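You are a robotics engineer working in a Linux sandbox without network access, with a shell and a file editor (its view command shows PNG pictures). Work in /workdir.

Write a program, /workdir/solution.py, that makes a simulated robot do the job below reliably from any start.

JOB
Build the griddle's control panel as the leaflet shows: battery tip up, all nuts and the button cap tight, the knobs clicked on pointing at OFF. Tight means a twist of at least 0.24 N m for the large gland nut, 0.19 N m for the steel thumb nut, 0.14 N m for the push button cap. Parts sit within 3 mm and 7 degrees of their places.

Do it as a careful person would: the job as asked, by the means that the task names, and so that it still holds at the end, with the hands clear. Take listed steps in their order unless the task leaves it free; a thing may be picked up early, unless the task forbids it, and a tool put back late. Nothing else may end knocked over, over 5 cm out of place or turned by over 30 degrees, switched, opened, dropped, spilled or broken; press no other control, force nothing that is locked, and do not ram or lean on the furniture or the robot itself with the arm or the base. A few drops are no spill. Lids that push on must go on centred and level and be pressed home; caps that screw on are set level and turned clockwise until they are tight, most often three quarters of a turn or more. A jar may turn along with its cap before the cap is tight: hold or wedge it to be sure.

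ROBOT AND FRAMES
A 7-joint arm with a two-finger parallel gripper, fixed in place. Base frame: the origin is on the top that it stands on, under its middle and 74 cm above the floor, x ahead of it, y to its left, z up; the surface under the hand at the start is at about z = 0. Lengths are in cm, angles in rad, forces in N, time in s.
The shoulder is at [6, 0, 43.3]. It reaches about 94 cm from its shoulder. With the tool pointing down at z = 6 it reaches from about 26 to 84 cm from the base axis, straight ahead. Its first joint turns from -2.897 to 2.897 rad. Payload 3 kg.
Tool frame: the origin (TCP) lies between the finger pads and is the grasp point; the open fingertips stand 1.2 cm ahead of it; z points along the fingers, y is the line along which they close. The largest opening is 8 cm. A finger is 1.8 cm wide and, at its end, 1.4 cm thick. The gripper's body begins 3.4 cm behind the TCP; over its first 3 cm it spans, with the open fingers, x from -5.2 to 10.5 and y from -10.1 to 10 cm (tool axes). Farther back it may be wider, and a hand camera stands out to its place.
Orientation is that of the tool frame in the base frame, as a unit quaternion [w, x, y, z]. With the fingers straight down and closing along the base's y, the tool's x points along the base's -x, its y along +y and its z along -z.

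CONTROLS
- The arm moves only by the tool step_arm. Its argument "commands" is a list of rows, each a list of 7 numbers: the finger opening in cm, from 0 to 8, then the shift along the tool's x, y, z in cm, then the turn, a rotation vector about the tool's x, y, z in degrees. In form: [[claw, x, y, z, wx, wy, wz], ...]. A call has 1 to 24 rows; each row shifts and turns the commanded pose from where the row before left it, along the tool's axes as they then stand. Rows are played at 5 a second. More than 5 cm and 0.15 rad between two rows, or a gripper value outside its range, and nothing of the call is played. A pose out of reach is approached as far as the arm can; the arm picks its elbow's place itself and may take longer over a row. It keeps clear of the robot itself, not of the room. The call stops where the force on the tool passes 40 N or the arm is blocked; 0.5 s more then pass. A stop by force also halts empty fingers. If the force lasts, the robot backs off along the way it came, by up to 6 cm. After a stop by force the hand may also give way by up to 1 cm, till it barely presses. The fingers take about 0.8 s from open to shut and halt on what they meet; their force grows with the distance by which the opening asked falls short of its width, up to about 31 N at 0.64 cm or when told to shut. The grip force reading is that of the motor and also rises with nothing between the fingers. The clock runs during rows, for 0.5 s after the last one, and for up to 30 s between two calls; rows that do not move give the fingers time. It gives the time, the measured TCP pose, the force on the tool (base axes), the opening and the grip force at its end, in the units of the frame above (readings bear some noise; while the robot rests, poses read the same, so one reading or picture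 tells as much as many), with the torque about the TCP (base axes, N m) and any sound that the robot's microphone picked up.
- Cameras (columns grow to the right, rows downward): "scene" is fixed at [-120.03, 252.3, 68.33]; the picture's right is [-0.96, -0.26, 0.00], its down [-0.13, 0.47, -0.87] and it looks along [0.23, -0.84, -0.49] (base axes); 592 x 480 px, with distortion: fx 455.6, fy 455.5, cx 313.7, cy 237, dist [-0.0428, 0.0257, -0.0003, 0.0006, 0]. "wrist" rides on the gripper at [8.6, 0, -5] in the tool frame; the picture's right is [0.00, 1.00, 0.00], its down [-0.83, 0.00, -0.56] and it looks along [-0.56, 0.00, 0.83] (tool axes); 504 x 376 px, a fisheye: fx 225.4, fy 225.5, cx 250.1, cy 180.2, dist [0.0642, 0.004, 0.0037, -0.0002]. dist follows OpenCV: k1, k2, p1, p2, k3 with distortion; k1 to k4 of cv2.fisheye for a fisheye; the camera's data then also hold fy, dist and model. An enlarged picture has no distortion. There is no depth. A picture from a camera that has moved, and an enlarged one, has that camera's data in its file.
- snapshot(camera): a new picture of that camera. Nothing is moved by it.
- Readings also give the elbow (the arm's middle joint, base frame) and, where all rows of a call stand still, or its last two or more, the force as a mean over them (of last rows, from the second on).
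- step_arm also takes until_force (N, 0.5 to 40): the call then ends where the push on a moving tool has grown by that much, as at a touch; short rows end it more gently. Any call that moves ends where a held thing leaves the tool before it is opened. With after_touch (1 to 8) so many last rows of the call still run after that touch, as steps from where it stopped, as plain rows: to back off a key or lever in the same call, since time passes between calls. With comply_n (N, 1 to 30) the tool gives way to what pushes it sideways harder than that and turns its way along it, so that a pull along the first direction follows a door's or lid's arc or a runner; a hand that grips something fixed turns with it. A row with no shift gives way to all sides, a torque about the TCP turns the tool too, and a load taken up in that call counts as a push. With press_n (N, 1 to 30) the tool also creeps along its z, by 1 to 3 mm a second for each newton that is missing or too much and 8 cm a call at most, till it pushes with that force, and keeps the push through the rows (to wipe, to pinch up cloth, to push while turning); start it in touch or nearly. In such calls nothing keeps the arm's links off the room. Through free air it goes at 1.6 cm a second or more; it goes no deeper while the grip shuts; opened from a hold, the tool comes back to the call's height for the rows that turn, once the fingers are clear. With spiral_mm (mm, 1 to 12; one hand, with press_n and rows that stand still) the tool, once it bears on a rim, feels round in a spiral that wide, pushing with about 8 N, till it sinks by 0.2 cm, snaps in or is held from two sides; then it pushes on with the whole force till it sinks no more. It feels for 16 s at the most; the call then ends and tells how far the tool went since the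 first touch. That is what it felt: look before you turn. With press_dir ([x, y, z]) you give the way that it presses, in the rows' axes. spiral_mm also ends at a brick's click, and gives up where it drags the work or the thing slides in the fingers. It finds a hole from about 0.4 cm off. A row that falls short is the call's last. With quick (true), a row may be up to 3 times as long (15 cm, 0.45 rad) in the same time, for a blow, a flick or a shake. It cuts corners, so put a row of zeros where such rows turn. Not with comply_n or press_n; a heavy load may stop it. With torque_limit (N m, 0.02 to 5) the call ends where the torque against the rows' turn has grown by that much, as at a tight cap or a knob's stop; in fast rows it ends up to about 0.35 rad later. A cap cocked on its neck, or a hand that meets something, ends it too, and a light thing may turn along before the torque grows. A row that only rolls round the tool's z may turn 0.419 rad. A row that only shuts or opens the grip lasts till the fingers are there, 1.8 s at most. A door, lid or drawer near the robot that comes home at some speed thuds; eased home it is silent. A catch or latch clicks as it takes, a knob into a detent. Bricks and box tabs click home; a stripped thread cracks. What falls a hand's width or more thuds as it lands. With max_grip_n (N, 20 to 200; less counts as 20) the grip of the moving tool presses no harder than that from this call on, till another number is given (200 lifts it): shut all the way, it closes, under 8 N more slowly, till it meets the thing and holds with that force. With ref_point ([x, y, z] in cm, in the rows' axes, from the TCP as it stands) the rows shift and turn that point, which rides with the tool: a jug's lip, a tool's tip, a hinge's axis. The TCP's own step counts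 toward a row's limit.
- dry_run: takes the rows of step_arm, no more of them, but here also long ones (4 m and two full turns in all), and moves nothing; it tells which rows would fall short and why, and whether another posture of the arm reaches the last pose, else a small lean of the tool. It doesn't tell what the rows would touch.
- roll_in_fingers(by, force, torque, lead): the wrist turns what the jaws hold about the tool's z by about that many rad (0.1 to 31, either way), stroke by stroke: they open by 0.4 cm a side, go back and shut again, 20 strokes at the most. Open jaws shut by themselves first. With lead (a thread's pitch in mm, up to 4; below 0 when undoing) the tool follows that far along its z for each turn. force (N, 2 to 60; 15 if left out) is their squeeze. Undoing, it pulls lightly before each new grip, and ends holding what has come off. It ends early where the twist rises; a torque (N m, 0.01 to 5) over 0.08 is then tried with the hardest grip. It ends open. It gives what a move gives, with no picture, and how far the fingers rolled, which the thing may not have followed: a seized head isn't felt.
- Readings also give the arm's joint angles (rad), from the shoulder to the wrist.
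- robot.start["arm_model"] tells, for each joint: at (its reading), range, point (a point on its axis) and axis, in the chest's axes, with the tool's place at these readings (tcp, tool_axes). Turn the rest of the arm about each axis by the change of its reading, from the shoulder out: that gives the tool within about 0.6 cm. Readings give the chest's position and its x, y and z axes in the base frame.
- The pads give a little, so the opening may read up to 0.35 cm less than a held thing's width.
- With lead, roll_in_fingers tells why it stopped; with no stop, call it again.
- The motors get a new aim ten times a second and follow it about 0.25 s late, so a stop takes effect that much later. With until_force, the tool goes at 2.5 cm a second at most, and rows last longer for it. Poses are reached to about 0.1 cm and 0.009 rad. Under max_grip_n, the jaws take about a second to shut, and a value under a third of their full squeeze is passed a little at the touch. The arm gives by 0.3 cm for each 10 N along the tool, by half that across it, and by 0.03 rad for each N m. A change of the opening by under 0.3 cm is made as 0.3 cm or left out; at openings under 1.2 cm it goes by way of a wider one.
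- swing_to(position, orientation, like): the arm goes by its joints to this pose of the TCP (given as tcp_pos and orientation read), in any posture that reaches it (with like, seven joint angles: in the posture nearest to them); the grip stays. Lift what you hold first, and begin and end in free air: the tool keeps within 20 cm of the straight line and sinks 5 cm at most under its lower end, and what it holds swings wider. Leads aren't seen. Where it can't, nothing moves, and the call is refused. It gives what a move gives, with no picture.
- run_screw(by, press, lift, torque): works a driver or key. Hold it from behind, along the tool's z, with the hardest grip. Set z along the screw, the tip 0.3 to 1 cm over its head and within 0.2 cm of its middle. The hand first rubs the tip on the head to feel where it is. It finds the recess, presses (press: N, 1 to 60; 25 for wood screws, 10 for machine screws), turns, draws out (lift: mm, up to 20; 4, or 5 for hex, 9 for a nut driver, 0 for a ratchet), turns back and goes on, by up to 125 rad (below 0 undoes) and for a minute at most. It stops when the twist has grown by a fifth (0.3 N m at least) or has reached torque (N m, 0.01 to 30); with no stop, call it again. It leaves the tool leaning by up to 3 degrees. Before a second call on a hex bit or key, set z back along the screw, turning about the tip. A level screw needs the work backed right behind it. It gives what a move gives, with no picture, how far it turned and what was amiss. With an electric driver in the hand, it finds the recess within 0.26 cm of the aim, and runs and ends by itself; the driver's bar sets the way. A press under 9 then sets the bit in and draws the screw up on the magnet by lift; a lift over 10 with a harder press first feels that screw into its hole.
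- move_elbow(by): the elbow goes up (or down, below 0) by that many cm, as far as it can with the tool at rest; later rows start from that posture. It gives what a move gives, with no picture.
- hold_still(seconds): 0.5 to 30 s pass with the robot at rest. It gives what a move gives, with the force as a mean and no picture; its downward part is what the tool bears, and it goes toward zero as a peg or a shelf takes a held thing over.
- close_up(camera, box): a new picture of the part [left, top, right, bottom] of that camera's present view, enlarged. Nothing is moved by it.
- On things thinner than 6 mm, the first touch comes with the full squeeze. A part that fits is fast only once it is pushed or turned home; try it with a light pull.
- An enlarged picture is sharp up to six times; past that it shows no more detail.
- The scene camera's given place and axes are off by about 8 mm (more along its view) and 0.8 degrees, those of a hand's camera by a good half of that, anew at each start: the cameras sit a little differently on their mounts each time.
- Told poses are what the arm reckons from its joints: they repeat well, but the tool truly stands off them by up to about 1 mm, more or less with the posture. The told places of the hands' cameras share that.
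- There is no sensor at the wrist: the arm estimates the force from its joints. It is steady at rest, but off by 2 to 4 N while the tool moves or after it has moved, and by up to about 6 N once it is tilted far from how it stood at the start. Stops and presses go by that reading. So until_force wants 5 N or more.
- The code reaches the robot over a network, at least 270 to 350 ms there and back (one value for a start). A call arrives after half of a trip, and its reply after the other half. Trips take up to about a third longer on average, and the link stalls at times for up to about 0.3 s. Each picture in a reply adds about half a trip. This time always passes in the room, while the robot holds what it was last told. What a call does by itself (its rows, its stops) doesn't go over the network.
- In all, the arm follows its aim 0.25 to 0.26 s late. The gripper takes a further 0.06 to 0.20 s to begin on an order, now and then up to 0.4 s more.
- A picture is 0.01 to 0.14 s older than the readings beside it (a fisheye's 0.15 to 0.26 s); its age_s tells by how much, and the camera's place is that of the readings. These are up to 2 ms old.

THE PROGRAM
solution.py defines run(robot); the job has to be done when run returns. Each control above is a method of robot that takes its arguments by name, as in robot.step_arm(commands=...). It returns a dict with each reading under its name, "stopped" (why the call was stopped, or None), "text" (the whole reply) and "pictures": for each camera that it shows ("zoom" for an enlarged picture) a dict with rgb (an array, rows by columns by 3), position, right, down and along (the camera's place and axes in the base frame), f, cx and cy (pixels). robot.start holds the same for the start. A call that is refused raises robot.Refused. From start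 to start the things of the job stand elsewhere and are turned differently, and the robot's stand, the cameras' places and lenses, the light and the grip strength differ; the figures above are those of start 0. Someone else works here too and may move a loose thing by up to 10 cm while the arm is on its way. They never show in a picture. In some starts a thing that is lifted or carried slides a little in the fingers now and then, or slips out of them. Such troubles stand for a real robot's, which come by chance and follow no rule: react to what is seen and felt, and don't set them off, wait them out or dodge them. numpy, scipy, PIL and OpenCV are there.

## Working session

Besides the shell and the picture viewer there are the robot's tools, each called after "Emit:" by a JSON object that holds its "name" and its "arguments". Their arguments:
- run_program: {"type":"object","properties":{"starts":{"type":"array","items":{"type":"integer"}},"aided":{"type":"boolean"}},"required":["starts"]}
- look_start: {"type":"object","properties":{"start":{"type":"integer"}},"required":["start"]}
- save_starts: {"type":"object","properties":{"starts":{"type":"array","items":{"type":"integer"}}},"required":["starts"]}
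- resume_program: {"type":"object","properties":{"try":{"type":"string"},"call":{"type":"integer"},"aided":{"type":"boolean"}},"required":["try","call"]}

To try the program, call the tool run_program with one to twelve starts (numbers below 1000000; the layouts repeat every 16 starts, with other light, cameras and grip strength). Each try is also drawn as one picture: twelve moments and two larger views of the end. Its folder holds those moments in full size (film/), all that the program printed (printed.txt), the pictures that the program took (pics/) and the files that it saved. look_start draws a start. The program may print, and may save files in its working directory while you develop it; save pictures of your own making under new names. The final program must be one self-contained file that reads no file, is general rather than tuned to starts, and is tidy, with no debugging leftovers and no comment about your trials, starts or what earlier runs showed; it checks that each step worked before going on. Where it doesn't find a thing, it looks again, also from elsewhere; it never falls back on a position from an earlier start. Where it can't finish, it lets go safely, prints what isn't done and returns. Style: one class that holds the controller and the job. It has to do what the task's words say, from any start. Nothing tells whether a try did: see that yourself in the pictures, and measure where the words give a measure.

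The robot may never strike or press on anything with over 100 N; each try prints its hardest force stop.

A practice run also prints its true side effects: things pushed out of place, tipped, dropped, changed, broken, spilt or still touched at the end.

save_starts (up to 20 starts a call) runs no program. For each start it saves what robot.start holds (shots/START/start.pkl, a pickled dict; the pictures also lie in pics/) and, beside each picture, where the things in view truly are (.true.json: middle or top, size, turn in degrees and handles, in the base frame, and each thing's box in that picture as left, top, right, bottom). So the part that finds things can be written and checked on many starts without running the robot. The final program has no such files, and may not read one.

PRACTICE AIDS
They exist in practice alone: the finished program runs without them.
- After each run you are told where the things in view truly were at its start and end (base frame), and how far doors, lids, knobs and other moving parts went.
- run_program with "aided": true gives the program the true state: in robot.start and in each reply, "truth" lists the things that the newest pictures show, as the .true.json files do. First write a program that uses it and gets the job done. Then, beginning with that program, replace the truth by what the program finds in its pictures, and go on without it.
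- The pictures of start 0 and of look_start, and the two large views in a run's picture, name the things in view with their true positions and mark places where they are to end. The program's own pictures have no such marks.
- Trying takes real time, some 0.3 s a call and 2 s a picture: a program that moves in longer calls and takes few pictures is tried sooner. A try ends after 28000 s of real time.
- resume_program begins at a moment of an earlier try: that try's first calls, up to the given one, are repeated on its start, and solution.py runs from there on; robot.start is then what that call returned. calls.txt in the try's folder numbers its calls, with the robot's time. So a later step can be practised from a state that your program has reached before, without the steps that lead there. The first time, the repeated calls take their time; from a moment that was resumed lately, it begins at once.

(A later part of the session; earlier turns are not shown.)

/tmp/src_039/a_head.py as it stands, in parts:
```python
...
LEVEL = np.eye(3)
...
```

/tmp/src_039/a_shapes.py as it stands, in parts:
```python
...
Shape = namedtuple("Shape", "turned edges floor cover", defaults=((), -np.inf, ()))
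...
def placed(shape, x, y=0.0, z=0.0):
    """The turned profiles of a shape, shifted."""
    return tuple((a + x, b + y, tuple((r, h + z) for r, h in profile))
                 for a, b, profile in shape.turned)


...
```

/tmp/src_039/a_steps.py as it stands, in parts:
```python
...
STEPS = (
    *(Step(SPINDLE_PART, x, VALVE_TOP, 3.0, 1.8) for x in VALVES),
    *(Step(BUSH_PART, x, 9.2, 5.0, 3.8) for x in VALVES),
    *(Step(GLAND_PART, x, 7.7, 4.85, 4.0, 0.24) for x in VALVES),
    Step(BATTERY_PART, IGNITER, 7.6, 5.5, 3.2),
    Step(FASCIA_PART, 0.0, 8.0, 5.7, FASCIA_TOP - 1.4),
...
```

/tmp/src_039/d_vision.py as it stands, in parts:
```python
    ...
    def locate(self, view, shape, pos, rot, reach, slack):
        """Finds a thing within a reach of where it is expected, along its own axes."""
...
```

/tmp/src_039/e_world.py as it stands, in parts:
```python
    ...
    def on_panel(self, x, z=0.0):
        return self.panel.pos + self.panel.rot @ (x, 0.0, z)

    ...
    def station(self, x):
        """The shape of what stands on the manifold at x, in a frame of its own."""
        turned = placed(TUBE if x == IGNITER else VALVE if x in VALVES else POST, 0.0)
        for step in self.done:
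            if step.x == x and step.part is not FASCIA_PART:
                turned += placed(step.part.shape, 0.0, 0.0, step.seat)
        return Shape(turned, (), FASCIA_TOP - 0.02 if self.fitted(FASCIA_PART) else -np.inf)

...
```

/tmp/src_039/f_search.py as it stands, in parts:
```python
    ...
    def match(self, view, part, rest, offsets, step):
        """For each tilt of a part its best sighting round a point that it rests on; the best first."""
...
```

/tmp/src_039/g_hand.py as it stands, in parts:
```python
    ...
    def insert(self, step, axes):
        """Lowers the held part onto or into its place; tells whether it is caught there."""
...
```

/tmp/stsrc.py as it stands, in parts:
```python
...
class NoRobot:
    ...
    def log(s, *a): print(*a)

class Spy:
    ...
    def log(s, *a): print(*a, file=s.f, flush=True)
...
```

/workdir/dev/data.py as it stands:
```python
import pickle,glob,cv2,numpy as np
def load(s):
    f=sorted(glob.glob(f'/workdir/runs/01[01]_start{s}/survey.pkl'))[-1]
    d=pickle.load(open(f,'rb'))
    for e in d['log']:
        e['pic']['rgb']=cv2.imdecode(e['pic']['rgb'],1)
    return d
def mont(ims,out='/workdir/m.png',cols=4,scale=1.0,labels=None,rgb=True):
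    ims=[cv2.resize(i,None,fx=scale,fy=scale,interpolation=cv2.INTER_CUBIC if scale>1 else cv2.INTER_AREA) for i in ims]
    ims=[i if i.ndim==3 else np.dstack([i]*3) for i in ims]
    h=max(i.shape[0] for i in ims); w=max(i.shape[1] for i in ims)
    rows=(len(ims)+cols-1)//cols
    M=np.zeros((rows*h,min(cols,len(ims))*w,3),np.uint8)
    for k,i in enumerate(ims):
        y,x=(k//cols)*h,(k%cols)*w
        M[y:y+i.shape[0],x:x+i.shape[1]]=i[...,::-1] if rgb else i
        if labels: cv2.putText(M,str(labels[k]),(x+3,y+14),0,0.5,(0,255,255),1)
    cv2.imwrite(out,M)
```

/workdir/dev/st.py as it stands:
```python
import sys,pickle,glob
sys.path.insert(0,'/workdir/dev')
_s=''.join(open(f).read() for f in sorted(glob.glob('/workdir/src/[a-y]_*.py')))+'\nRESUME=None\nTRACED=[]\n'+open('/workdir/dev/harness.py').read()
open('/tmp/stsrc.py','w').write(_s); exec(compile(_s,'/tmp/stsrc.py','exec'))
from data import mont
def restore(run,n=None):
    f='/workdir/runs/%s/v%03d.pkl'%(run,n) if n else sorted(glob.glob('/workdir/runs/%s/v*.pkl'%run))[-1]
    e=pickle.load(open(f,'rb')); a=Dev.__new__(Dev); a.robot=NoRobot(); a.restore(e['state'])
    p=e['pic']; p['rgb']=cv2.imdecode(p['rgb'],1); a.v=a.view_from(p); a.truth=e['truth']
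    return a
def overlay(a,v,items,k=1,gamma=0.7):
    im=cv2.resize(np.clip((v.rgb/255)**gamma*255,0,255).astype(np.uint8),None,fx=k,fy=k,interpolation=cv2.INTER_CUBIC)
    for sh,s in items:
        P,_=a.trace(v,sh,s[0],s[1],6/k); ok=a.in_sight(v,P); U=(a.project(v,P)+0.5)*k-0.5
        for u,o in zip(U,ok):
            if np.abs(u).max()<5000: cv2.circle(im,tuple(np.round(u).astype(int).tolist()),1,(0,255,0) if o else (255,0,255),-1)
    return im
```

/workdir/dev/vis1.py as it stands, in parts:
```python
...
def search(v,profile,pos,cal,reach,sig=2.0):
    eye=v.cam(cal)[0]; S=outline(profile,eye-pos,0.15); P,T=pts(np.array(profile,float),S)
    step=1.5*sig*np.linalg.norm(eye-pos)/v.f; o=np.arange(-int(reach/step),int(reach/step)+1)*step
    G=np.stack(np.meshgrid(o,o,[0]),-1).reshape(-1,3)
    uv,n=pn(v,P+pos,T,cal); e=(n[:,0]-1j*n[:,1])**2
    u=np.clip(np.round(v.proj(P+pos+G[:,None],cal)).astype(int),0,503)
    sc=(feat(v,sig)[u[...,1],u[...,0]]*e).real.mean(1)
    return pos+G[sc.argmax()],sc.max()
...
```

Emit:
{"name": "run_program", "arguments": {"starts": [128,129,130,131,132,133,134,135,148,164]}}

```text
start 128: the program ran to its end; ended at 1566 s after 776 calls; force stops 0; side effects: none; picture: runs/039_start128/film.png
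truly, at the start (base frame, cm): gas manifold middle [24.1, 14.9, 4.0], turned -96.0 degrees; black fascia panel middle [37.7, 14.5, 0.7], turned -85.0 degrees; brass valve spindle middle [38.0, 51.0, 4.1], turned -90.0 degrees; white seal bush middle [21.6, 53.7, 1.2], turned -47.0 degrees; chrome bezel middle [27.5, -8.8, 1.2], turned -137.0 degrees; brass valve spindle middle [38.0, 39.0, 4.1], turned -90.0 degrees; white seal bush middle [24.5, 42.9, 1.2], turned -113.0 degrees; chrome bezel middle [32.3, -21.0, 1.2], turned -78.0 degrees; red igniter battery middle [38.0, 45.0, 2.9], turned -90.0 degrees; large gland nut middle [28.0, 51.2, 1.3], turned -85.0 degrees; steel thumb nut middle [21.3, -8.2, 1.2], turned -90.0 degrees; burner knob middle [34.3, -6.1, 1.8], turned -110.0 degrees; large gland nut middle [19.3, 41.4, 1.3], turned -24.0 degrees; steel thumb nut middle [21.2, -14.4, 1.2], turned -90.0 degrees; burner knob middle [40.6, -23.0, 1.8], turned 11.0 degrees; push button cap middle [21.2, -21.1, 1.6], turned -90.0 degrees
truly, at the end (base frame, cm): gas manifold middle [24.3, 14.7, 4.0], turned -96.0 degrees; black fascia panel middle [24.0, 14.8, 6.0], turned -96.0 degrees; chrome bezel middle [24.1, 14.7, 6.8], turned -39.0 degrees; chrome bezel middle [23.3, 7.5, 6.8], turned -168.0 degrees; steel thumb nut middle [22.6, 1.3, 7.4], turned 111.0 degrees; burner knob middle [24.0, 14.7, 9.3], turned -96.0 degrees; steel thumb nut middle [25.4, 28.2, 7.4], turned -155.0 degrees; burner knob middle [23.3, 7.6, 9.3], turned -95.0 degrees; push button cap middle [24.8, 22.5, 8.1], turned 9.0 degrees; control panel leaflet middle [55.4, 14.3, 13.3], turned -89.0 degrees; valve part tray middle [29.5, 45.0, 0.8], turned -90.0 degrees; knob tray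 middle [30.0, -14.7, 0.7], turned -90.0 degrees
SLIP 117 [32.66 34.38 13.5 ]
SLIP 376 [35.98 11.9   8.46]
The control panel is built.
 spi:35 spi:35 bus(4):172 bus:39 nut:127 nut:143 bat:36 fas(3):137 nut(2):194 nut:213 cap:88 bez:37 bez(2):81 kno:50 kno:54 | calls 755 time 1565 cpu 196

start 129: the program ran to its end; ended at 8186 s after 2593 calls; force stops 34, the hardest at 56 N; side effects: none; picture: runs/039_start129/film.png
truly, at the start (base frame, cm): gas manifold middle [24.1, 25.6, 4.0], turned -80.0 degrees; black fascia panel middle [37.3, 25.0, 0.7], turned -92.0 degrees; brass valve spindle middle [38.0, 61.0, 4.1], turned -90.0 degrees; white seal bush middle [17.7, 55.3, 1.2], turned 140.0 degrees; chrome bezel middle [30.9, -1.4, 1.2], turned -23.0 degrees; brass valve spindle middle [38.0, 49.0, 4.1], turned -90.0 degrees; white seal bush middle [29.1, 46.9, 1.2], turned 44.0 degrees; chrome bezel middle [29.0, -9.5, 1.2], turned -90.0 degrees; red igniter battery middle [38.0, 55.0, 2.9], turned -90.0 degrees; large gland nut middle [22.4, 62.9, 1.3], turned -33.0 degrees; steel thumb nut middle [20.7, 1.5, 1.2], turned -90.0 degrees; burner knob middle [37.7, -0.5, 1.8], turned -90.0 degrees; large gland nut middle [21.9, 47.3, 1.3], turned -30.0 degrees; steel thumb nut middle [20.7, -4.7, 1.2], turned -90.0 degrees; burner knob middle [39.2, -13.5, 1.8], turned 3.0 degrees; push button cap middle [22.5, -13.8, 1.6], turned -161.0 degrees
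truly, at the end (base frame, cm): gas manifold middle [24.1, 25.6, 4.0], turned -80.0 degrees; black fascia panel middle [37.3, 25.0, 0.7], turned -92.0 degrees; brass valve spindle middle [8.6, 50.9, 3.7], turned 94.0 degrees; white seal bush middle [17.7, 55.3, 1.2], turned 140.0 degrees; chrome bezel middle [30.9, -1.4, 1.2], turned -23.0 degrees; brass valve spindle middle [23.9, 25.6, 5.5], turned -10.0 degrees; white seal bush middle [29.1, 46.9, 1.2], turned 44.0 degrees; chrome bezel middle [29.0, -9.5, 1.2], turned -90.0 degrees; red igniter battery middle [38.0, 55.0, 2.9], turned -90.0 degrees; large gland nut middle [22.4, 62.9, 1.3], turned -33.0 degrees; steel thumb nut middle [20.7, 1.5, 1.2], turned -90.0 degrees; burner knob middle [37.7, -0.5, 1.8], turned -90.0 degrees; large gland nut middle [21.9, 47.3, 1.3], turned -30.0 degrees; steel thumb nut middle [20.7, -4.7, 1.2], turned -90.0 degrees; burner knob middle [39.2, -13.5, 1.8], turned 3.0 degrees; push button cap middle [22.5, -13.8, 1.6], turned -161.0 degrees
Stopped: the valve spindle could not be fitted.
Not done: valve spindle, valve spindle, seal bush, seal bush, gland nut, gland nut, battery, fascia, thumb nut, thumb nut, button cap, bezel, bezel, knob, knob.
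 spi(20):8026 | calls 2534 time 8185 cpu 3963

start 130: the program ran to its end; ended at 1266 s after 609 calls; force stops 1, the hardest at 40 N; side effects: none; picture: runs/039_start130/film.png
truly, at the start (base frame, cm): gas manifold middle [37.7, 4.9, 4.0], turned -154.0 degrees; black fascia panel middle [50.6, -5.5, 0.7], turned -132.0 degrees; brass valve spindle middle [73.5, 19.8, 4.1], turned -135.0 degrees; white seal bush middle [67.0, 31.7, 1.2], turned -82.0 degrees; chrome bezel middle [22.5, -17.3, 1.2], turned 32.0 degrees; brass valve spindle middle [65.0, 11.3, 4.1], turned -135.0 degrees; white seal bush middle [52.5, 24.0, 1.2], turned -19.0 degrees; chrome bezel middle [17.1, -26.6, 1.2], turned -11.0 degrees; large gland nut middle [59.5, 33.3, 1.3], turned -16.0 degrees; steel thumb nut middle [19.6, -10.0, 1.2], turned -134.0 degrees; burner knob middle [28.5, -23.2, 1.8], turned 44.0 degrees; large gland nut middle [54.7, 19.8, 1.3], turned -55.0 degrees; steel thumb nut middle [15.3, -14.5, 1.2], turned -134.0 degrees; burner knob middle [25.6, -31.7, 1.8], turned -55.0 degrees
truly, at the end (base frame, cm): gas manifold middle [37.7, 4.8, 4.0], turned -154.0 degrees; black fascia panel middle [37.7, 5.0, 6.0], turned -154.0 degrees; chrome bezel middle [37.6, 5.1, 6.8], turned 28.0 degrees; chrome bezel middle [31.2, 1.9, 6.8], turned 60.0 degrees; steel thumb nut middle [49.7, 11.0, 7.4], turned 5.0 degrees; burner knob middle [37.6, 5.0, 9.3], turned -154.0 degrees; steel thumb nut middle [25.5, -0.9, 7.4], turned 33.0 degrees; burner knob middle [31.1, 1.9, 9.3], turned -155.0 degrees; push button cap middle [44.6, 8.5, 8.1], turned -15.0 degrees; control panel leaflet middle [57.9, -21.6, 13.3], turned -135.0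 degrees; valve part tray middle [63.2, 21.6, 0.8], turned -135.0 degrees; knob tray middle [21.4, -20.8, 0.7], turned -134.0 degrees
The control panel is built.
 spi:38 spi:39 bus:45 bus:45 nut:97 nut:97 bat:29 fas(2):92 nut:139 nut(2):224 cap:85 bez:39 bez:41 kno:53 kno:50 | calls 599 time 1266 cpu 153

start 131: the program ran to its end; ended at 1351 s after 668 calls; force stops 0; side effects: none; picture: runs/039_start131/film.png
truly, at the start (base frame, cm): gas manifold middle [30.9, -2.3, 4.0], turned -139.0 degrees; black fascia panel middle [42.5, -13.7, 0.7], turned -140.0 degrees; brass valve spindle middle [66.5, 12.8, 4.1], turned -135.0 degrees; white seal bush middle [58.1, 21.1, 1.2], turned -18.0 degrees; chrome bezel middle [17.5, -25.7, 1.2], turned 140.0 degrees; brass valve spindle middle [58.0, 4.3, 4.1], turned -135.0 degrees; white seal bush middle [57.2, 12.3, 1.2], turned -10.0 degrees; chrome bezel middle [10.3, -30.8, 1.2], turned -135.0 degrees; red igniter battery middle [64.3, 6.7, 2.9], turned -72.0 degrees; large gland nut middle [52.7, 24.5, 1.3], turned -179.0 degrees; steel thumb nut middle [14.8, -16.6, 1.2], turned -95.0 degrees; burner knob middle [22.8, -30.5, 1.8], turned -135.0 degrees; large gland nut middle [47.4, 17.0, 1.3], turned -135.0 degrees; steel thumb nut middle [10.5, -23.5, 1.2], turned -20.0 degrees; burner knob middle [16.9, -34.4, 1.8], turned -31.0 degrees; control panel leaflet middle [52.6, -26.4, 13.3], turned -133.0 degrees
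truly, at the end (base frame, cm): gas manifold middle [30.9, -2.5, 4.0], turned -138.0 degrees; black fascia panel middle [30.7, -2.4, 6.0], turned -138.0 degrees; chrome bezel middle [30.8, -2.3, 6.8], turned -134.0 degrees; chrome bezel middle [25.4, -7.1, 6.8], turned -49.0 degrees; steel thumb nut middle [20.7, -11.4, 7.4], turned 110.0 degrees; burner knob middle [30.7, -2.3, 9.3], turned -136.0 degrees; steel thumb nut middle [40.7, 6.8, 7.4], turned -46.0 degrees; burner knob middle [25.4, -7.1, 9.3], turned -139.0 degrees; push button cap middle [36.5, 2.9, 8.1], turned -49.0 degrees; control panel leaflet middle [52.6, -26.4, 13.3], turned -133.0 degrees; valve part tray middle [56.1, 14.5, 0.8], turned -135.0 degrees; camp grill firebox middle [29.2, 0.2, -11.4], turned -135.0 degrees; knob tray middle [13.8, -27.9, 0.7], turned -135.0 degrees
The control panel is built.
 spi:34 spi:44 bus:37 bus:39 nut:101 nut:117 bat:37 fas(2):102 nut(2):190 nut:204 cap:89 bez:36 bez:38 kno:47 kno(3):98 | calls 656 time 1350 cpu 154

start 132: the program ran to its end; ended at 1608 s after 664 calls; force stops 0; side effects: none; picture: runs/039_start132/film.png
truly, at the start (base frame, cm): gas manifold middle [30.3, -2.3, 4.0], turned -138.0 degrees; black fascia panel middle [42.2, -15.5, 0.7], turned -135.0 degrees; brass valve spindle middle [66.5, 12.8, 4.1], turned -135.0 degrees; white seal bush middle [57.5, 29.9, 0.8], turned -126.0 degrees; chrome bezel middle [21.1, -24.3, 1.2], turned 49.0 degrees; brass valve spindle middle [58.0, 4.3, 4.1], turned -135.0 degrees; white seal bush middle [53.1, 7.0, 1.2], turned 136.0 degrees; chrome bezel middle [9.3, -28.4, 1.2], turned -90.0 degrees; red igniter battery middle [64.1, 9.9, 2.9], turned 65.0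 degrees; large gland nut middle [60.4, 22.5, 1.3], turned 18.0 degrees; steel thumb nut middle [14.2, -16.3, 1.2], turned 70.0 degrees; burner knob middle [22.8, -30.5, 1.8], turned -135.0 degrees; large gland nut middle [48.1, 12.5, 1.3], turned 176.0 degrees; steel thumb nut middle [16.2, -26.9, 1.2], turned -94.0 degrees; burner knob middle [14.3, -36.2, 1.8], turned -78.0 degrees; control panel leaflet middle [48.0, -31.3, 13.3], turned -137.0 degrees
truly, at the end (base frame, cm): gas manifold middle [30.3, -2.3, 4.0], turned -138.0 degrees; black fascia panel middle [41.1, -15.4, 0.7], turned -132.0 degrees; brass valve spindle middle [24.8, -6.9, 5.5], turned -17.0 degrees; white seal bush middle [28.1, -6.8, 2.0], turned -26.0 degrees; chrome bezel middle [21.1, -24.3, 1.2], turned 49.0 degrees; brass valve spindle middle [30.2, -2.1, 5.5], turned -3.0 degrees; chrome bezel middle [9.3, -28.4, 1.2], turned -90.0 degrees; red igniter battery middle [55.0, -14.0, 1.9], turned -165.0 degrees; large gland nut middle [30.2, -2.1, 4.9], turned 180.0 degrees; steel thumb nut middle [14.2, -16.3, 1.2], turned 70.0 degrees; burner knob middle [22.8, -30.5, 1.8], turned -135.0 degrees; steel thumb nut middle [16.2, -26.9, 1.2], turned -94.0 degrees; burner knob middle [14.3, -36.2, 1.8], turned -78.0 degrees; push button cap middle [3.1, -26.2, 1.6], turned -135.0 degrees; valve part tray middle [42.3, -14.5, 2.5], turned -77.0 degrees; knob tray middle [13.8, -27.9, 0.7], turned -135.0 degrees
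SLIP 134 [24.71 -6.93 14.79]
Stopped: no gland nut was found.
Not done: gland nut, battery, fascia, thumb nut, thumb nut, button cap, bezel, bezel, knob, knob.
 spi:32 spi:33 bus:40 bus(2):77 nut(2):969 nut:318 | calls 650 time 1607 cpu 690

start 133: the program ran to its end; ended at 1462 s after 691 calls; force stops 0; side effects: none; picture: runs/039_start133/film.png
truly, at the start (base frame, cm): gas manifold middle [32.4, -2.3, 4.0], turned -137.0 degrees; black fascia panel middle [43.3, -12.5, 0.7], turned -132.0 degrees; brass valve spindle middle [67.1, 12.2, 4.1], turned -135.0 degrees; white seal bush middle [58.8, 24.5, 1.2], turned 147.0 degrees; chrome bezel middle [21.2, -23.3, 1.2], turned -112.0 degrees; brass valve spindle middle [58.6, 3.7, 4.1], turned -135.0 degrees; white seal bush middle [54.2, 20.0, 1.2], turned 96.0 degrees; red igniter battery middle [62.3, 2.6, 2.9], turned 40.0 degrees; large gland nut middle [59.7, 17.6, 1.3], turned 63.0 degrees; burner knob middle [22.8, -30.5, 1.8], turned -135.0 degrees; large gland nut middle [48.5, 13.8, 1.3], turned -82.0 degrees; valve part tray middle [56.9, 14.0, 0.8], turned -135.0 degrees; control panel leaflet middle [52.7, -26.3, 13.3], turned -136.0 degrees; long wind guard middle [61.7, 12.6, -11.7], turned -135.0 degrees; small cooking plate middle [52.4, 21.9, -13.6], turned -135.0 degrees
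truly, at the end (base frame, cm): gas manifold middle [32.4, -2.3, 4.0], turned -137.0 degrees; black fascia panel middle [32.3, -2.1, 6.0], turned -136.0 degrees; chrome bezel middle [32.3, -2.1, 6.9], turned -53.0 degrees; chrome bezel middle [27.0, -7.1, 6.9], turned -10.0 degrees; steel thumb nut middle [42.1, 7.1, 7.4], turned -58.0 degrees; burner knob middle [32.3, -2.2, 9.3], turned -136.0 degrees; steel thumb nut middle [22.5, -11.4, 7.4], turned -46.0 degrees; burner knob middle [27.0, -7.1, 9.3], turned -135.0 degrees; push button cap middle [37.9, 3.2, 8.1], turned 116.0 degrees; control panel leaflet middle [52.7, -26.3, 13.3], turned -136.0 degrees; valve part tray middle [56.9, 14.0, 0.8], turned -135.0 degrees; knob tray middle [13.8, -27.9, 0.7], turned -135.0 degrees
The control panel is built.
 spi:36 spi:36 bus:42 bus:39 nut:104 nut:120 bat:30 fas(2):99 nut:148 nut:233 cap:118 bez:36 bez(3):118 kno(2):102 kno:57 | calls 682 time 1462 cpu 177

start 134: the program ran to its end; ended at 1201 s after 557 calls; force stops 1, the hardest at 40 N; side effects: none; picture: runs/039_start134/film.png
truly, at the start (base frame, cm): gas manifold middle [40.5, -23.7, 4.0], turned 179.0 degrees; black fascia panel middle [40.1, -39.2, 0.7], turned 174.0 degrees; brass valve spindle middle [76.0, -38.0, 4.1], turned 180.0 degrees; white seal bush middle [78.7, -15.1, 0.8], turned -17.0 degrees; chrome bezel middle [16.2, -25.4, 1.2], turned -17.0 degrees; brass valve spindle middle [64.0, -38.0, 4.1], turned 180.0 degrees; white seal bush middle [58.0, -37.3, 0.8], turned 2.0 degrees; red igniter battery middle [70.9, -41.3, 2.9], turned -2.0 degrees; large gland nut middle [77.5, -32.1, 1.3], turned -15.0 degrees; steel thumb nut middle [17.4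, -20.2, 1.2], turned 174.0 degrees; burner knob middle [11.4, -34.9, 1.8], turned 103.0 degrees; large gland nut middle [65.9, -27.2, 1.3], turned 39.0 degrees; steel thumb nut middle [11.2, -19.6, 1.2], turned 174.0 degrees; control panel leaflet middle [36.6, -55.7, 13.3], turned -179.0 degrees; valve part tray middle [70.0, -29.5, 0.8], turned 180.0 degrees; knob tray middle [10.1, -28.3, 0.7], turned 174.0 degrees
truly, at the end (base frame, cm): gas manifold middle [40.5, -23.7, 4.0], turned 178.0 degrees; black fascia panel middle [40.6, -23.4, 6.0], turned 178.0 degrees; chrome bezel middle [40.5, -23.4, 6.9], turned -123.0 degrees; chrome bezel middle [33.3, -23.2, 6.9], turned 162.0 degrees; steel thumb nut middle [54.0, -23.8, 7.4], turned 56.0 degrees; burner knob middle [40.5, -23.5, 9.3], turned 179.0 degrees; steel thumb nut middle [27.0, -23.1, 7.4], turned -136.0 degrees; burner knob middle [33.3, -23.3, 9.3], turned 178.0 degrees; push button cap middle [48.3, -23.7, 8.1], turned 36.0 degrees; valve part tray middle [70.0, -29.5, 0.8], turned 180.0 degrees; control panel leaflet middle [36.6, -55.7, 13.3], turned -179.0 degrees; knob tray middle [10.1, -28.3, 0.7], turned 174.0 degrees
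The control panel is built.
 spi:31 spi:34 bus:36 bus:34 nut:101 nut:100 bat:30 fas(2):96 nut:136 nut:144 cap:108 bez:42 bez:42 kno:52 kno(2):72 | calls 553 time 1200 cpu 144

start 135: the program ran to its end; ended at 1460 s after 738 calls; force stops 0; side effects: none; picture: runs/039_start135/film.png
truly, at the start (base frame, cm): gas manifold middle [26.0, -6.6, 4.0], turned -134.0 degrees; black fascia panel middle [36.8, -18.5, 0.7], turned -133.0 degrees; brass valve spindle middle [62.9, 9.2, 4.1], turned -135.0 degrees; white seal bush middle [59.0, 15.4, 1.2], turned -10.0 degrees; chrome bezel middle [14.2, -23.4, 1.2], turned 153.0 degrees; brass valve spindle middle [54.4, 0.7, 4.1], turned -135.0 degrees; white seal bush middle [50.8, 16.6, 1.2], turned 73.0 degrees; chrome bezel middle [6.8, -38.7, 1.2], turned 74.0 degrees; red igniter battery middle [62.0, 4.8, 2.9], turned -29.0 degrees; large gland nut middle [48.7, 21.2, 1.3], turned 37.0 degrees; steel thumb nut middle [8.6, -20.6, 1.2], turned -135.0 degrees; burner knob middle [17.8, -33.1, 1.8], turned 88.0 degrees; large gland nut middle [40.8, 10.1, 1.3], turned -140.0 degrees; steel thumb nut middle [5.8, -23.8, 1.2], turned -59.0 degrees; burner knob middle [15.4, -42.0, 1.8], turned 138.0 degrees; push button cap middle [-0.5, -29.8, 1.6], turned -135.0 degrees
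truly, at the end (base frame, cm): gas manifold middle [25.9, -6.7, 4.0], turned -134.0 degrees; black fascia panel middle [25.7, -6.5, 6.0], turned -134.0 degrees; chrome bezel middle [25.7, -6.6, 6.9], turned -146.0 degrees; chrome bezel middle [20.7, -11.7, 6.9], turned -16.0 degrees; steel thumb nut middle [35.2, 3.1, 7.4], turned -83.0 degrees; burner knob middle [25.7, -6.5, 9.3], turned -137.0 degrees; steel thumb nut middle [16.3, -16.2, 7.4], turned -39.0 degrees; burner knob middle [20.7, -11.7, 9.3], turned -136.0 degrees; push button cap middle [31.2, -1.0, 8.1], turned -14.0 degrees; control panel leaflet middle [47.7, -31.5, 13.3], turned -136.0 degrees; valve part tray middle [52.6, 10.9, 0.8], turned -135.0 degrees; knob tray middle [10.3, -31.5, 0.7], turned -135.0 degrees
SLIP 208 [48.7  21.1  11.12]
The control panel is built.
 spi:45 spi:34 bus:40 bus:39 nut:143 nut(2):270 bat:37 fas(2):102 nut:155 nut:192 cap:90 bez:37 bez:38 kno:68 kno:49 | calls 731 time 1459 cpu 144

start 148: the program ran to its end; ended at 1561 s after 743 calls; force stops 0; side effects: none; picture: runs/039_start148/film.png
truly, at the start (base frame, cm): gas manifold middle [30.3, -2.3, 4.0], turned -138.0 degrees; black fascia panel middle [42.2, -15.5, 0.7], turned -135.0 degrees; brass valve spindle middle [66.5, 12.8, 4.1], turned -135.0 degrees; white seal bush middle [57.5, 29.9, 0.8], turned -126.0 degrees; chrome bezel middle [21.1, -24.3, 1.2], turned 49.0 degrees; brass valve spindle middle [58.0, 4.3, 4.1], turned -135.0 degrees; white seal bush middle [53.1, 7.0, 1.2], turned 136.0 degrees; chrome bezel middle [9.3, -28.4, 1.2], turned -90.0 degrees; red igniter battery middle [64.1, 9.9, 2.9], turned 65.0 degrees; large gland nut middle [60.4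, 22.5, 1.3], turned 18.0 degrees; steel thumb nut middle [14.2, -16.3, 1.2], turned 70.0 degrees; burner knob middle [22.8, -30.5, 1.8], turned -135.0 degrees; large gland nut middle [48.1, 12.5, 1.3], turned 176.0 degrees; steel thumb nut middle [16.2, -26.9, 1.2], turned -94.0 degrees; burner knob middle [14.3, -36.2, 1.8], turned -78.0 degrees; control panel leaflet middle [48.0, -31.3, 13.3], turned -137.0 degrees
truly, at the end (base frame, cm): gas manifold middle [30.2, -2.5, 4.0], turned -138.0 degrees; black fascia panel middle [30.0, -2.4, 6.0], turned -138.0 degrees; chrome bezel middle [30.0, -2.3, 6.8], turned 123.0 degrees; chrome bezel middle [24.7, -7.2, 6.8], turned 39.0 degrees; steel thumb nut middle [20.0, -11.5, 7.4], turned -73.0 degrees; burner knob middle [30.0, -2.3, 9.3], turned -138.0 degrees; steel thumb nut middle [40.0, 6.8, 7.4], turned -54.0 degrees; burner knob middle [24.7, -7.2, 9.3], turned -139.0 degrees; push button cap middle [35.8, 2.9, 8.1], turned -138.0 degrees; control panel leaflet middle [48.0, -31.3, 13.3], turned -137.0 degrees; valve part tray middle [56.1, 14.5, 0.8], turned -135.0 degrees; knob tray middle [13.8, -27.9, 0.7], turned -135.0 degrees
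SLIP 63 [40.03  1.09 16.88]
SLIP 333 [ 40.15 -12.35   8.58]
SLIP 352 [ 40.44 -12.2    8.47]
SLIP 652 [24.71 -7.19 12.99]
The control panel is built.
 spi(3):129 spi:41 bus:38 bus:38 nut:103 nut:119 bat:33 fas(4):190 nut(2):181 nut:229 cap:91 bez:35 bez:50 kno(2):92 kno:54 | calls 732 time 1561 cpu 217

start 164: the program ran to its end; ended at 1402 s after 678 calls; force stops 0; side effects: none; picture: runs/039_start164/film.png
truly, at the start (base frame, cm): gas manifold middle [30.3, -2.3, 4.0], turned -138.0 degrees; black fascia panel middle [42.2, -15.5, 0.7], turned -135.0 degrees; brass valve spindle middle [66.5, 12.8, 4.1], turned -135.0 degrees; white seal bush middle [57.5, 29.9, 0.8], turned -126.0 degrees; chrome bezel middle [21.1, -24.3, 1.2], turned 49.0 degrees; brass valve spindle middle [58.0, 4.3, 4.1], turned -135.0 degrees; white seal bush middle [53.1, 7.0, 1.2], turned 136.0 degrees; red igniter battery middle [64.1, 9.9, 2.9], turned 65.0 degrees; large gland nut middle [60.4, 22.5, 1.3], turned 18.0 degrees; burner knob middle [22.8, -30.5, 1.8], turned -135.0 degrees; large gland nut middle [48.1, 12.5, 1.3], turned 176.0 degrees; steel thumb nut middle [16.2, -26.9, 1.2], turned -94.0 degrees; burner knob middle [14.3, -36.2, 1.8], turned -78.0 degrees; control panel leaflet middle [48.0, -31.3, 13.3], turned -137.0 degrees
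truly, at the end (base frame, cm): gas manifold middle [30.2, -2.5, 4.0], turned -137.0 degrees; black fascia panel middle [30.0, -2.3, 6.0], turned -138.0 degrees; chrome bezel middle [30.2, -2.2, 6.8], turned 60.0 degrees; chrome bezel middle [24.8, -7.1, 6.8], turned -18.0 degrees; steel thumb nut middle [20.1, -11.4, 7.4], turned -56.0 degrees; burner knob middle [30.1, -2.3, 9.3], turned -139.0 degrees; steel thumb nut middle [40.0, 6.8, 7.4], turned 24.0 degrees; burner knob middle [24.8, -7.2, 9.3], turned -138.0 degrees; push button cap middle [35.8, 3.0, 8.1], turned -3.0 degrees; control panel leaflet middle [48.0, -31.3, 13.3], turned -137.0 degrees; valve part tray middle [56.2, 14.5, 0.8], turned -135.0 degrees; camp grill firebox middle [29.2, 0.2, -11.4], turned -135.0 degrees; knob tray middle [13.8, -27.9, 0.7], turned -135.0 degrees
The control panel is built.
 spi:33 spi:41 bus:38 bus:39 nut:99 nut:126 bat:38 fas(2):98 nut(2):193 nut(2):278 cap:80 bez:36 bez:37 kno:60 kno:66 | calls 667 time 1402 cpu 177
```

```bash
cd /workdir; n=$(grep -n "CHECKPOINT" runs/039_start129/log.txt | head -1 | cut -d: -f1); sed -n "$n,$((n+75))p" runs/039_start129/log.txt | grep -v "spot \|stock" | cut -c1-190
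```

```text
CHECKPOINT 65 before valve spindle
> try_step ('valve spindle', 0.0) 
  #66 swing 35.9 54.9 28.8 [1.0, 0.5, 0.0, 1.7, 0.3, 1.2, 0.7] 
     locate TRAY v67 s0.82 29.46 55.09 -0.00 d -0.08 0.75 -0.00 yaw -89.9 tilt 0.0
> take ('valve spindle', array([38.06, 49.13,  0.4 ])) ('valve spindle', 0.0)
  #68 swing 38.1 49.0 11.2 [1.0, 0.7, -0.0, 2.0, 0.0, 0.4, 0.7] 
     locate SPINDLE v70 s0.69 38.01 49.05 0.40 d -0.05 -0.08 0.00 yaw 0.0 tilt 0.0
  #71 t169 step until=7.0 6r c2.0 [0.10 -0.05 2.69 -0d] > 37.95 48.92 8.42 F 0 1 0.3 Tz 0.00 w2.01  
  #72 t171 step until=7.0 6r c2.0 [-0.04 -0.02 1.66 0d] > 37.98 48.89 6.81 F -1 -0 0.7 Tz 0.00 w2.01  
  #73 t172 step 1r c0.0 [0.00 0.00 0.00 0d] > 37.96 48.90 6.81 F -1 0 0.5 Tz 0.00 w0.93  
  #74 t174 step 5r c0.0 [-0.04 -0.00 -9.25 0d] > 38.06 48.91 16.05 F 0 1 -2.1 Tz -0.09 w0.93  
< take True cpu 0.9 ('held', array([-0.03,  0.03,  6.45]), array([-0., -0., -1.]))
> line_up ('valve spindle', 0.0)
  #75 swing 38.7 48.2 18.9 [1.1, 0.5, -0.2, 2.2, -0.9, 0.2, 0.8] 
  #76 swing 30.4 42.4 18.8 [1.2, 0.4, -0.3, 2.4, -1.7, -0.1, 0.9] 
  #77 swing 24.1 25.7 15.6 [1.3, 0.4, -0.5, 2.5, -2.6, -0.4, 0.9] 
> look_at_held
     locate SPINDLE v79 s0.75 23.87 25.73 9.25 d -0.02 0.08 0.01 yaw 130.1 tilt 0.1
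     fit SPINDLE v79 s0.75 23.87 25.73 9.24 d -0.00 0.00 -0.00 yaw 130.1 tilt 0.1
< look_at_held True cpu 0.2 ('held', array([-0.1 , -0.02,  6.43]), array([ 0., -0., -1.]))
> look_at_place ('valve spindle', 0.0)
     locate station v80 s0.74 23.88 25.57 0.00 d -0.08 -0.13 0.00 yaw 0.0 tilt 0.0
< look_at_place True cpu 0.4 ('held', array([-0.1 , -0.02,  6.43]), array([ 0., -0., -1.]))
< line_up  cpu 1.2 ('held', array([-0.1 , -0.02,  6.43]), array([ 0., -0., -1.]))
> insert ('valve spindle', 0.0) 
  #81 t184 step 2r c0.0 [0.09 0.14 4.14 0d] > 24.12 25.64 11.52 F -1 2 -2.2 Tz 0.00 w0.93  
  #82 t185 step 1r c0.0 [0.02 0.13 0.02 0d] > 24.05 25.48 11.40 F -1 2 -2.6 Tz -0.07 w0.93  
  #83 t189 step until=7.0 15r c0.0 [0.01 0.01 3.50 0d] > 24.09 25.59 8.18 F -0 0 0.6 Tz 0.07 w0.93 STOP in row 15: the force on the tool changed by as much  
< insert True cpu 0.0 ('held', array([-0.1 , -0.02,  6.43]), array([ 0., -0., -1.]))
  #84 t191 step 1r c2.0 [0.00 0.00 0.00 0d] > 24.11 25.51 8.18 F -1 0 -0.1 Tz 0.02 w2.05  
  #85 t192 step 2r c2.0 [-0.00 -0.02 -3.50 0d] > 24.09 25.56 11.69 F -1 0 -0.6 Tz -0.05 w2.05  
> finish ('valve spindle', 0.0)
> look_at_fitted ('valve spindle', 0.0)
     locate station v86 s0.28 23.88 25.57 -0.03 d 0.00 0.00 -0.43 yaw -0.0 tilt 0.0
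< look_at_fitted None cpu 0.1 
> check_panel
  #87 swing 21.2 31.3 26.8 [1.3, -0.1, -0.1, 2.7, -0.4, 0.9, -0.5] 
     locate station v88 s0.75 23.89 25.71 0.00 d 0.02 0.14 0.00 yaw -80.0 tilt 0.0
< check_panel True cpu 0.6 
  #89 swing 36.6 34.8 12.5 [0.8, 0.5, 0.0, 2.2, -0.1, 0.8, -0.0] 
> look_at_fitted ('valve spindle', 0.0)
     locate station v90 s0.16 23.89 25.72 -0.02 d -0.01 0.01 -0.42 yaw 0.0 tilt 0.0
< look_at_fitted None cpu 0.1 
> check_panel
  #91 swing 29.7 28.2 26.8 [0.9, -0.0, -0.1, 2.5, 0.2, 1.0, 0.3] 
     locate station v92 s0.71 23.93 25.71 0.00 d 0.03 0.00 0.00 yaw -79.8 tilt 0.0
< check_panel True cpu 0.5 
  #93 swing 23.6 21.8 12.6 [0.9, 0.2, -0.0, 2.8, -0.0, 0.5, -0.0] 
> look_at_fitted ('valve spindle', 0.0)
     locate station v94 s0.14 23.92 25.73 0.98 d -0.00 0.01 0.58 yaw 0.0 tilt 0.0
< look_at_fitted None cpu 0.1 
> check_panel
  #95 swing 30.2 24.9 26.8 [0.8, -0.1, -0.1, 2.7, 0.3, 0.9, 0.5] 
     locate station v96 s0.68 24.01 25.69 0.00 d 0.09 -0.02 0.00 yaw -80.1 tilt 0.0
< check_panel True cpu 0.5 
  #97 swing 20.8 37.8 12.6 [1.2, 0.4, 0.0, 2.4, 0.1, 0.7, 0.1] 
> look_at_fitted ('valve spindle', 0.0)
     locate station v98 s0.28 24.01 25.68 -0.06 d 0.00 -0.01 -0.46 yaw 0.0 tilt 0.0
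< look_at_fitted None cpu 0.1 
< finish False cpu 2.9 
< try_step False cpu 7.4 
> try_step ('valve spindle', 0.0) 
  #99 swing 23.6 57.6 28.8 [1.3, 0.4, 0.1, 1.9, -0.5, 1.0, -1.0] 
     locate TRAY v100 s0.85 29.59 54.90 -0.00 d 0.13 -0.19 -0.00 yaw -89.8 tilt 0.0
  #101 swing 27.7 30.8 28.8 [1.1, -0.1, -0.1, 2.5, -0.0, 1.1, 0.0] 
```

View /workdir/runs/039_start129/film.png

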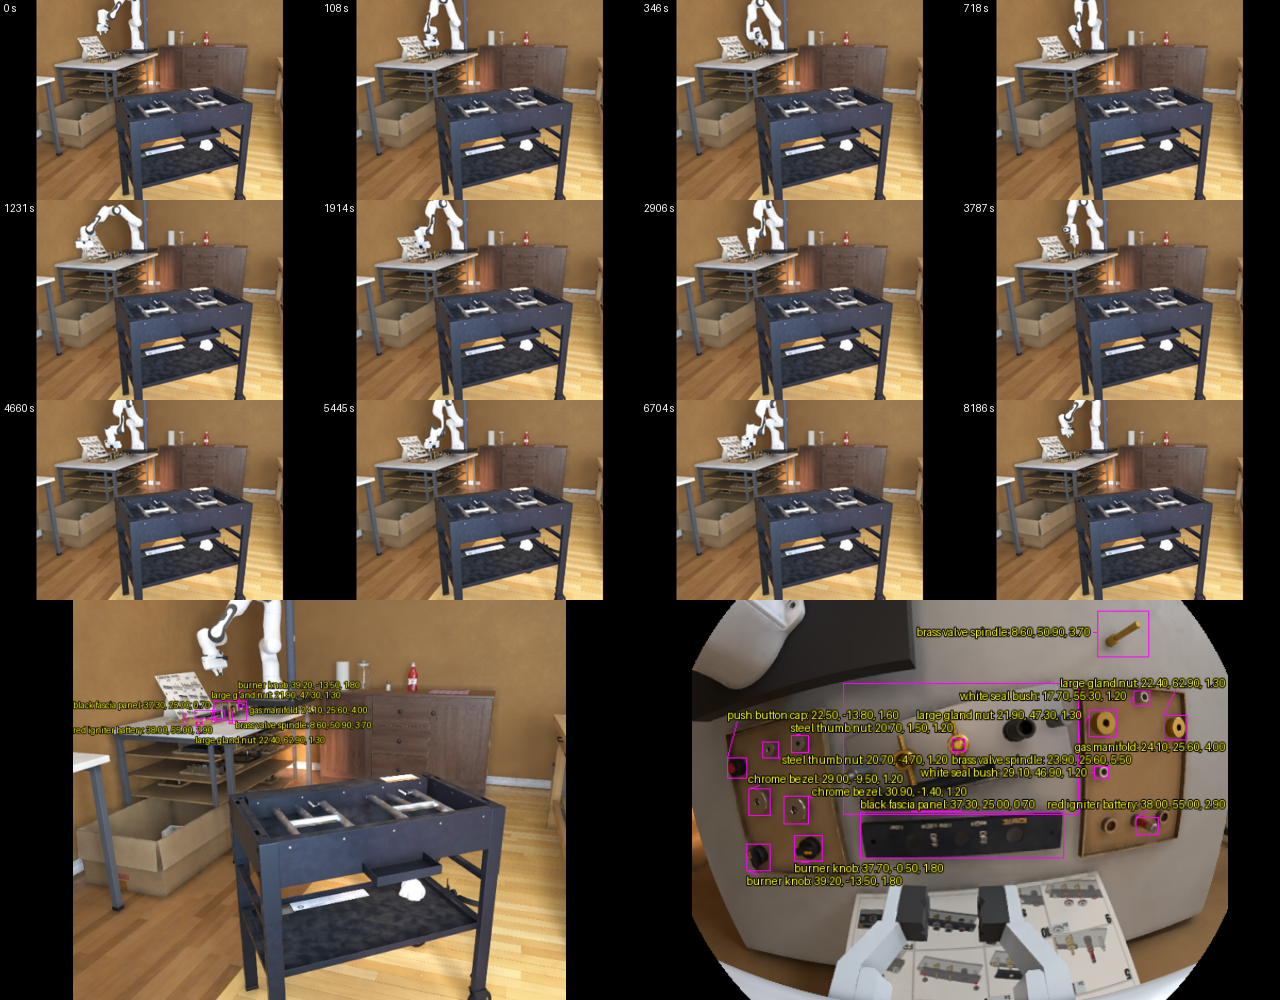

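```bash
cd /workdir && cat > /tmp/t3.py <<'E'
import sys; sys.path.insert(0,'/workdir/dev')
from st import *
ims=[]
for n in (86,90,94,98):
    a=restore('039_start129',n); step=STEPS[0]; st=a.station(step.x)
    sh=Shape(placed(step.part.shape,0,0,step.seat),(),st.floor,st.turned)
    s=a.locate(a.v,sh,a.on_panel(0,0.4),LEVEL,(0,0,0.9),(0.1,0.1,0.3,0,0,0))
    s2=a.locate(a.v,sh,a.on_panel(0,0.4),LEVEL,(0.3,0.3,0.9),(0.1,0.1,0.3,0,0,0))
    ims.append(cv2.resize(overlay(a,a.v,[(sh,s)]),(400,400)))
print(a.mount_error)
cv2.imwrite('/workdir/m.png',np.hstack(ims)[...,::-1])
E
python /tmp/t3.py; sed -n 1,200p runs/039_start129/log.txt | grep -i -m8 "mount\|calib"; python - <<'E'
import glob,re,collections,numpy as np
c=collections.defaultdict(list)
for f in sorted(glob.glob('/workdir/runs/03[2689]_*/log.txt')):
    L=open(f).read().splitlines()
    for i,l in enumerate(L):
        m=re.match(r"> look_at_fitted \('([^']+)'",l)
        if m and L[i-1].startswith('> finish'):
            s=re.search(r' s(\S+)',L[i+1].split(' v',1)[1]); c[m[1]].append(float(s[1]))
for k,v in c.items(): print(k,len(v),np.sort(v)[:9],np.median(v))
E
```

```text
     locate station v0 s0.28 23.88 25.57 -0.03 d 0.00 0.00 -0.43 yaw -0.0 tilt 0.0
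     locate station v0 s0.85 23.88 25.67 -0.04 d 0.00 0.09 -0.44 yaw -0.0 tilt 0.0
     locate station v0 s0.16 23.89 25.72 -0.02 d -0.01 0.01 -0.42 yaw 0.0 tilt 0.0
     locate station v0 s0.84 23.88 25.51 -0.11 d -0.01 -0.21 -0.51 yaw 0.0 tilt 0.0
     locate station v0 s0.14 23.92 25.73 0.98 d -0.00 0.01 0.58 yaw 0.0 tilt 0.0
     locate station v0 s0.59 23.97 25.63 0.06 d 0.04 -0.09 -0.34 yaw 0.0 tilt 0.0
     locate station v0 s0.28 24.01 25.68 -0.06 d 0.00 -0.01 -0.46 yaw 0.0 tilt 0.0
     locate station v0 s0.86 23.92 25.62 0.02 d -0.09 -0.07 -0.38 yaw -0.0 tilt 0.0
[ 0.19 -0.62  0.6  -0.    0.   -0.  ]
   calibrate True [0.187, -0.616, 0.6, -0.0, 0.0, -0.003] [0.0, 0.0004, 0.001, -0.0004, -0.0033, -0.0056, 0.0]
valve spindle 53 [0.2  0.28 0.3  0.32 0.78 0.78 0.78 0.79 0.79] 0.84
seal bush 52 [0.13 0.34 0.39 0.44 0.54 0.56 0.58 0.58 0.59] 0.65
gland nut 51 [0.42 0.44 0.45 0.45 0.49 0.51 0.51 0.54 0.58] 0.75
battery 25 [0.45 0.6  0.65 0.66 0.68 0.69 0.69 0.71 0.72] 0.75
fascia 25 [0.73 0.76 0.76 0.76 0.76 0.76 0.76 0.77 0.77] 0.78
thumb nut 50 [0.44 0.49 0.69 0.71 0.73 0.73 0.74 0.74 0.74] 0.8
button cap 25 [0.54 0.68 0.72 0.72 0.73 0.73 0.73 0.74 0.74] 0.75
bezel 54 [0.38 0.38 0.39 0.4  0.44 0.45 0.47 0.49 0.5 ] 0.755
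knob 54 [0.21 0.27 0.3  0.33 0.33 0.35 0.35 0.5  0.5 ] 0.61
```

View /workdir/m.png

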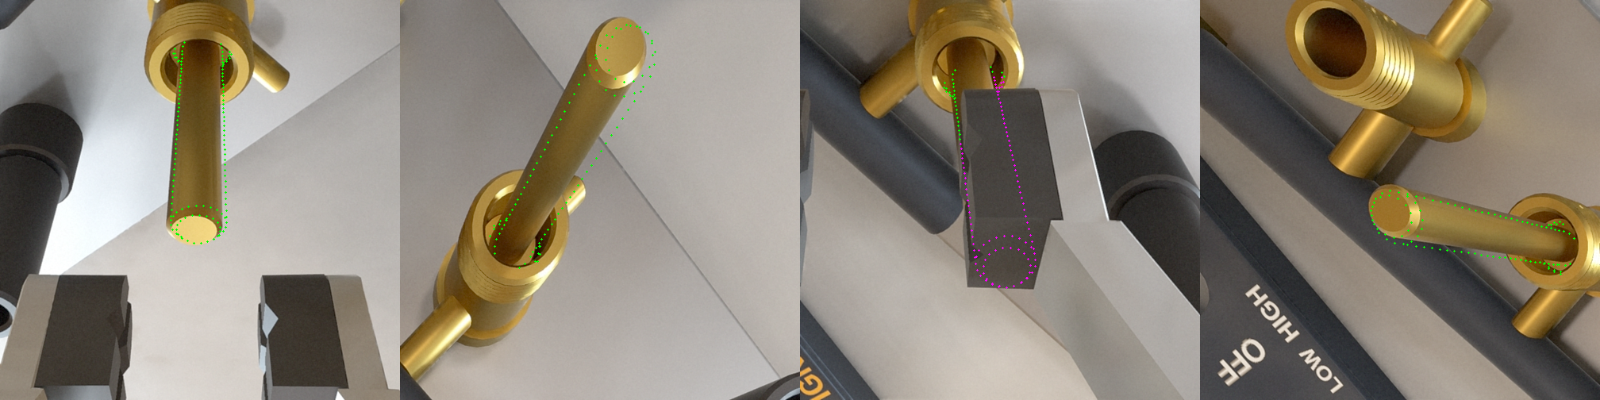

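```bash
cd /workdir && n=$(grep -n "^SLIP" runs/039_start132/log.txt | head -1 | cut -d: -f1); sed -n "$((n-8)),$((n+75))p" runs/039_start132/log.txt | grep -v "spot \|stock\|swing\|^< check_panel\|^> check_panel" | cut -c1-170
```

```text
  #129 t263 step until=7.0 15r c2.6 [0.22 -0.10 7.28 -0d] > 57.58 29.90 3.79 F -2 2 2.0 Tz 0.10 w2.59  
  #130 t265 step until=7.0 6r c2.6 [-0.00 0.04 1.62 -0d] > 57.57 29.88 2.22 F -0 2 2.5 Tz 0.01 w2.59  
  #131 t271 step 1r c0.0 [0.00 0.00 0.00 0d] > 57.56 29.88 2.24 F -1 2 3.3 Tz -0.05 w1.73  
  #132 t273 step 6r c0.0 [0.00 0.01 -9.88 -0d] > 57.59 29.87 12.01 F -0 2 0.1 Tz 0.01 w1.76  
< take True cpu 0.4 ('held', array([-0.02,  0.03,  2.27]), array([ 0.  , -0.01, -1.  ]))
> line_up ('seal bush', 7.2)
SLIP at [24.71 -6.93 14.79]
  #135 t280 step 1r c2.6 [0.00 0.00 0.00 0d] > 24.68 -6.92 14.74 F -1 1 3.2 Tz 0.08 w2.59  
> finish ('seal bush', 7.2)
> look_at_fitted ('seal bush', 7.2)
     locate station v136 s0.13 24.72 -6.96 -0.41 d -0.01 0.00 -0.81 yaw 0.0 tilt 0.0
< look_at_fitted None cpu 0.1 
     locate station v138 s0.59 30.15 -2.06 -0.00 d 0.08 0.08 0.00 yaw -138.0 tilt 0.0
> look_at_fitted ('seal bush', 7.2)
     locate station v141 s0.09 24.79 -6.89 -0.16 d -0.01 -0.01 -0.56 yaw 0.0 tilt 0.0
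< look_at_fitted None cpu 0.1 
     locate station v144 s0.58 30.12 -2.02 -0.00 d -0.03 0.04 0.00 yaw -138.0 tilt 0.0
> look_at_fitted ('seal bush', 7.2)
     locate station v146 s0.11 24.75 -6.84 -0.23 d -0.01 0.00 -0.63 yaw 0.0 tilt 0.0
< look_at_fitted None cpu 0.1 
     locate station v148 s0.59 30.09 -2.05 -0.00 d -0.03 -0.03 -0.00 yaw -138.0 tilt 0.0
> look_at_fitted ('seal bush', 7.2)
     locate station v149 s0.51 24.79 -6.85 -0.18 d 0.05 0.02 -0.58 yaw -0.0 tilt 0.0
< look_at_fitted  cpu 0.2 
< finish True cpu 3.5 
CHECKPOINT 149 before gland nut
> try_step ('gland nut', 0.0) 
     locate TRAY v151 s0.03 55.69 12.25 0.00 d -0.66 -2.47 0.00 yaw -134.4 tilt 0.0
     hunt TRAY v151 s0.13 66.83 29.53 -0.00 d 10.48 14.81 -0.00 yaw -133.2 tilt 0.0
     locate TRAY v154 s0.04 55.09 12.93 -0.00 d -1.26 -1.78 -0.00 yaw -134.1 tilt 0.0
     hunt TRAY v154 s0.14 66.27 30.14 -0.00 d 9.92 15.43 -0.00 yaw -134.2 tilt 0.0
     locate TRAY v157 s0.01 54.95 12.96 -0.00 d -1.40 -1.75 -0.00 yaw -134.7 tilt 0.0
     hunt TRAY v157 s0.19 67.34 28.47 -0.00 d 10.99 13.75 -0.00 yaw -133.3 tilt 0.0
     locate TRAY v160 s0.04 54.33 13.61 -0.00 d -2.02 -1.10 -0.00 yaw -134.3 tilt 0.0
     hunt TRAY v160 s0.15 41.03 9.19 -0.00 d -15.31 -5.53 -0.00 yaw -170.5 tilt 0.0
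     SUSPECTS gland nut 163 [[44.6, -3.4, 1.6], [29.8, -15.8, 1.7], [6.4, -16.8, 2.1], [29.0, -7.3, 2.9]]
> examine gland nut 
     LIE gland nut [165, 167] [44.6, -3.41, 1.63]
     lie GLAND_NUT v165 s0.41 46.12 -4.10 1.65 d 1.31 0.19 0.04 yaw 104.2 tilt 88.8
< examine False cpu 4.6 
> examine gland nut 
     LIE gland nut [169, 171] [29.78, -15.77, 1.65]
     lie GLAND_NUT v169 s0.31 31.38 -16.38 2.29 d 0.76 -0.79 0.37 yaw 15.3 tilt 107.3
< examine False cpu 5.7 
> examine gland nut 
     LIE gland nut [174, 176] [6.35, -16.79, 2.06]
     lie GLAND_NUT v174 s0.24 7.80 -17.21 2.71 d 0.80 0.19 0.57 yaw -42.4 tilt 94.9
< examine False cpu 5.4 
```

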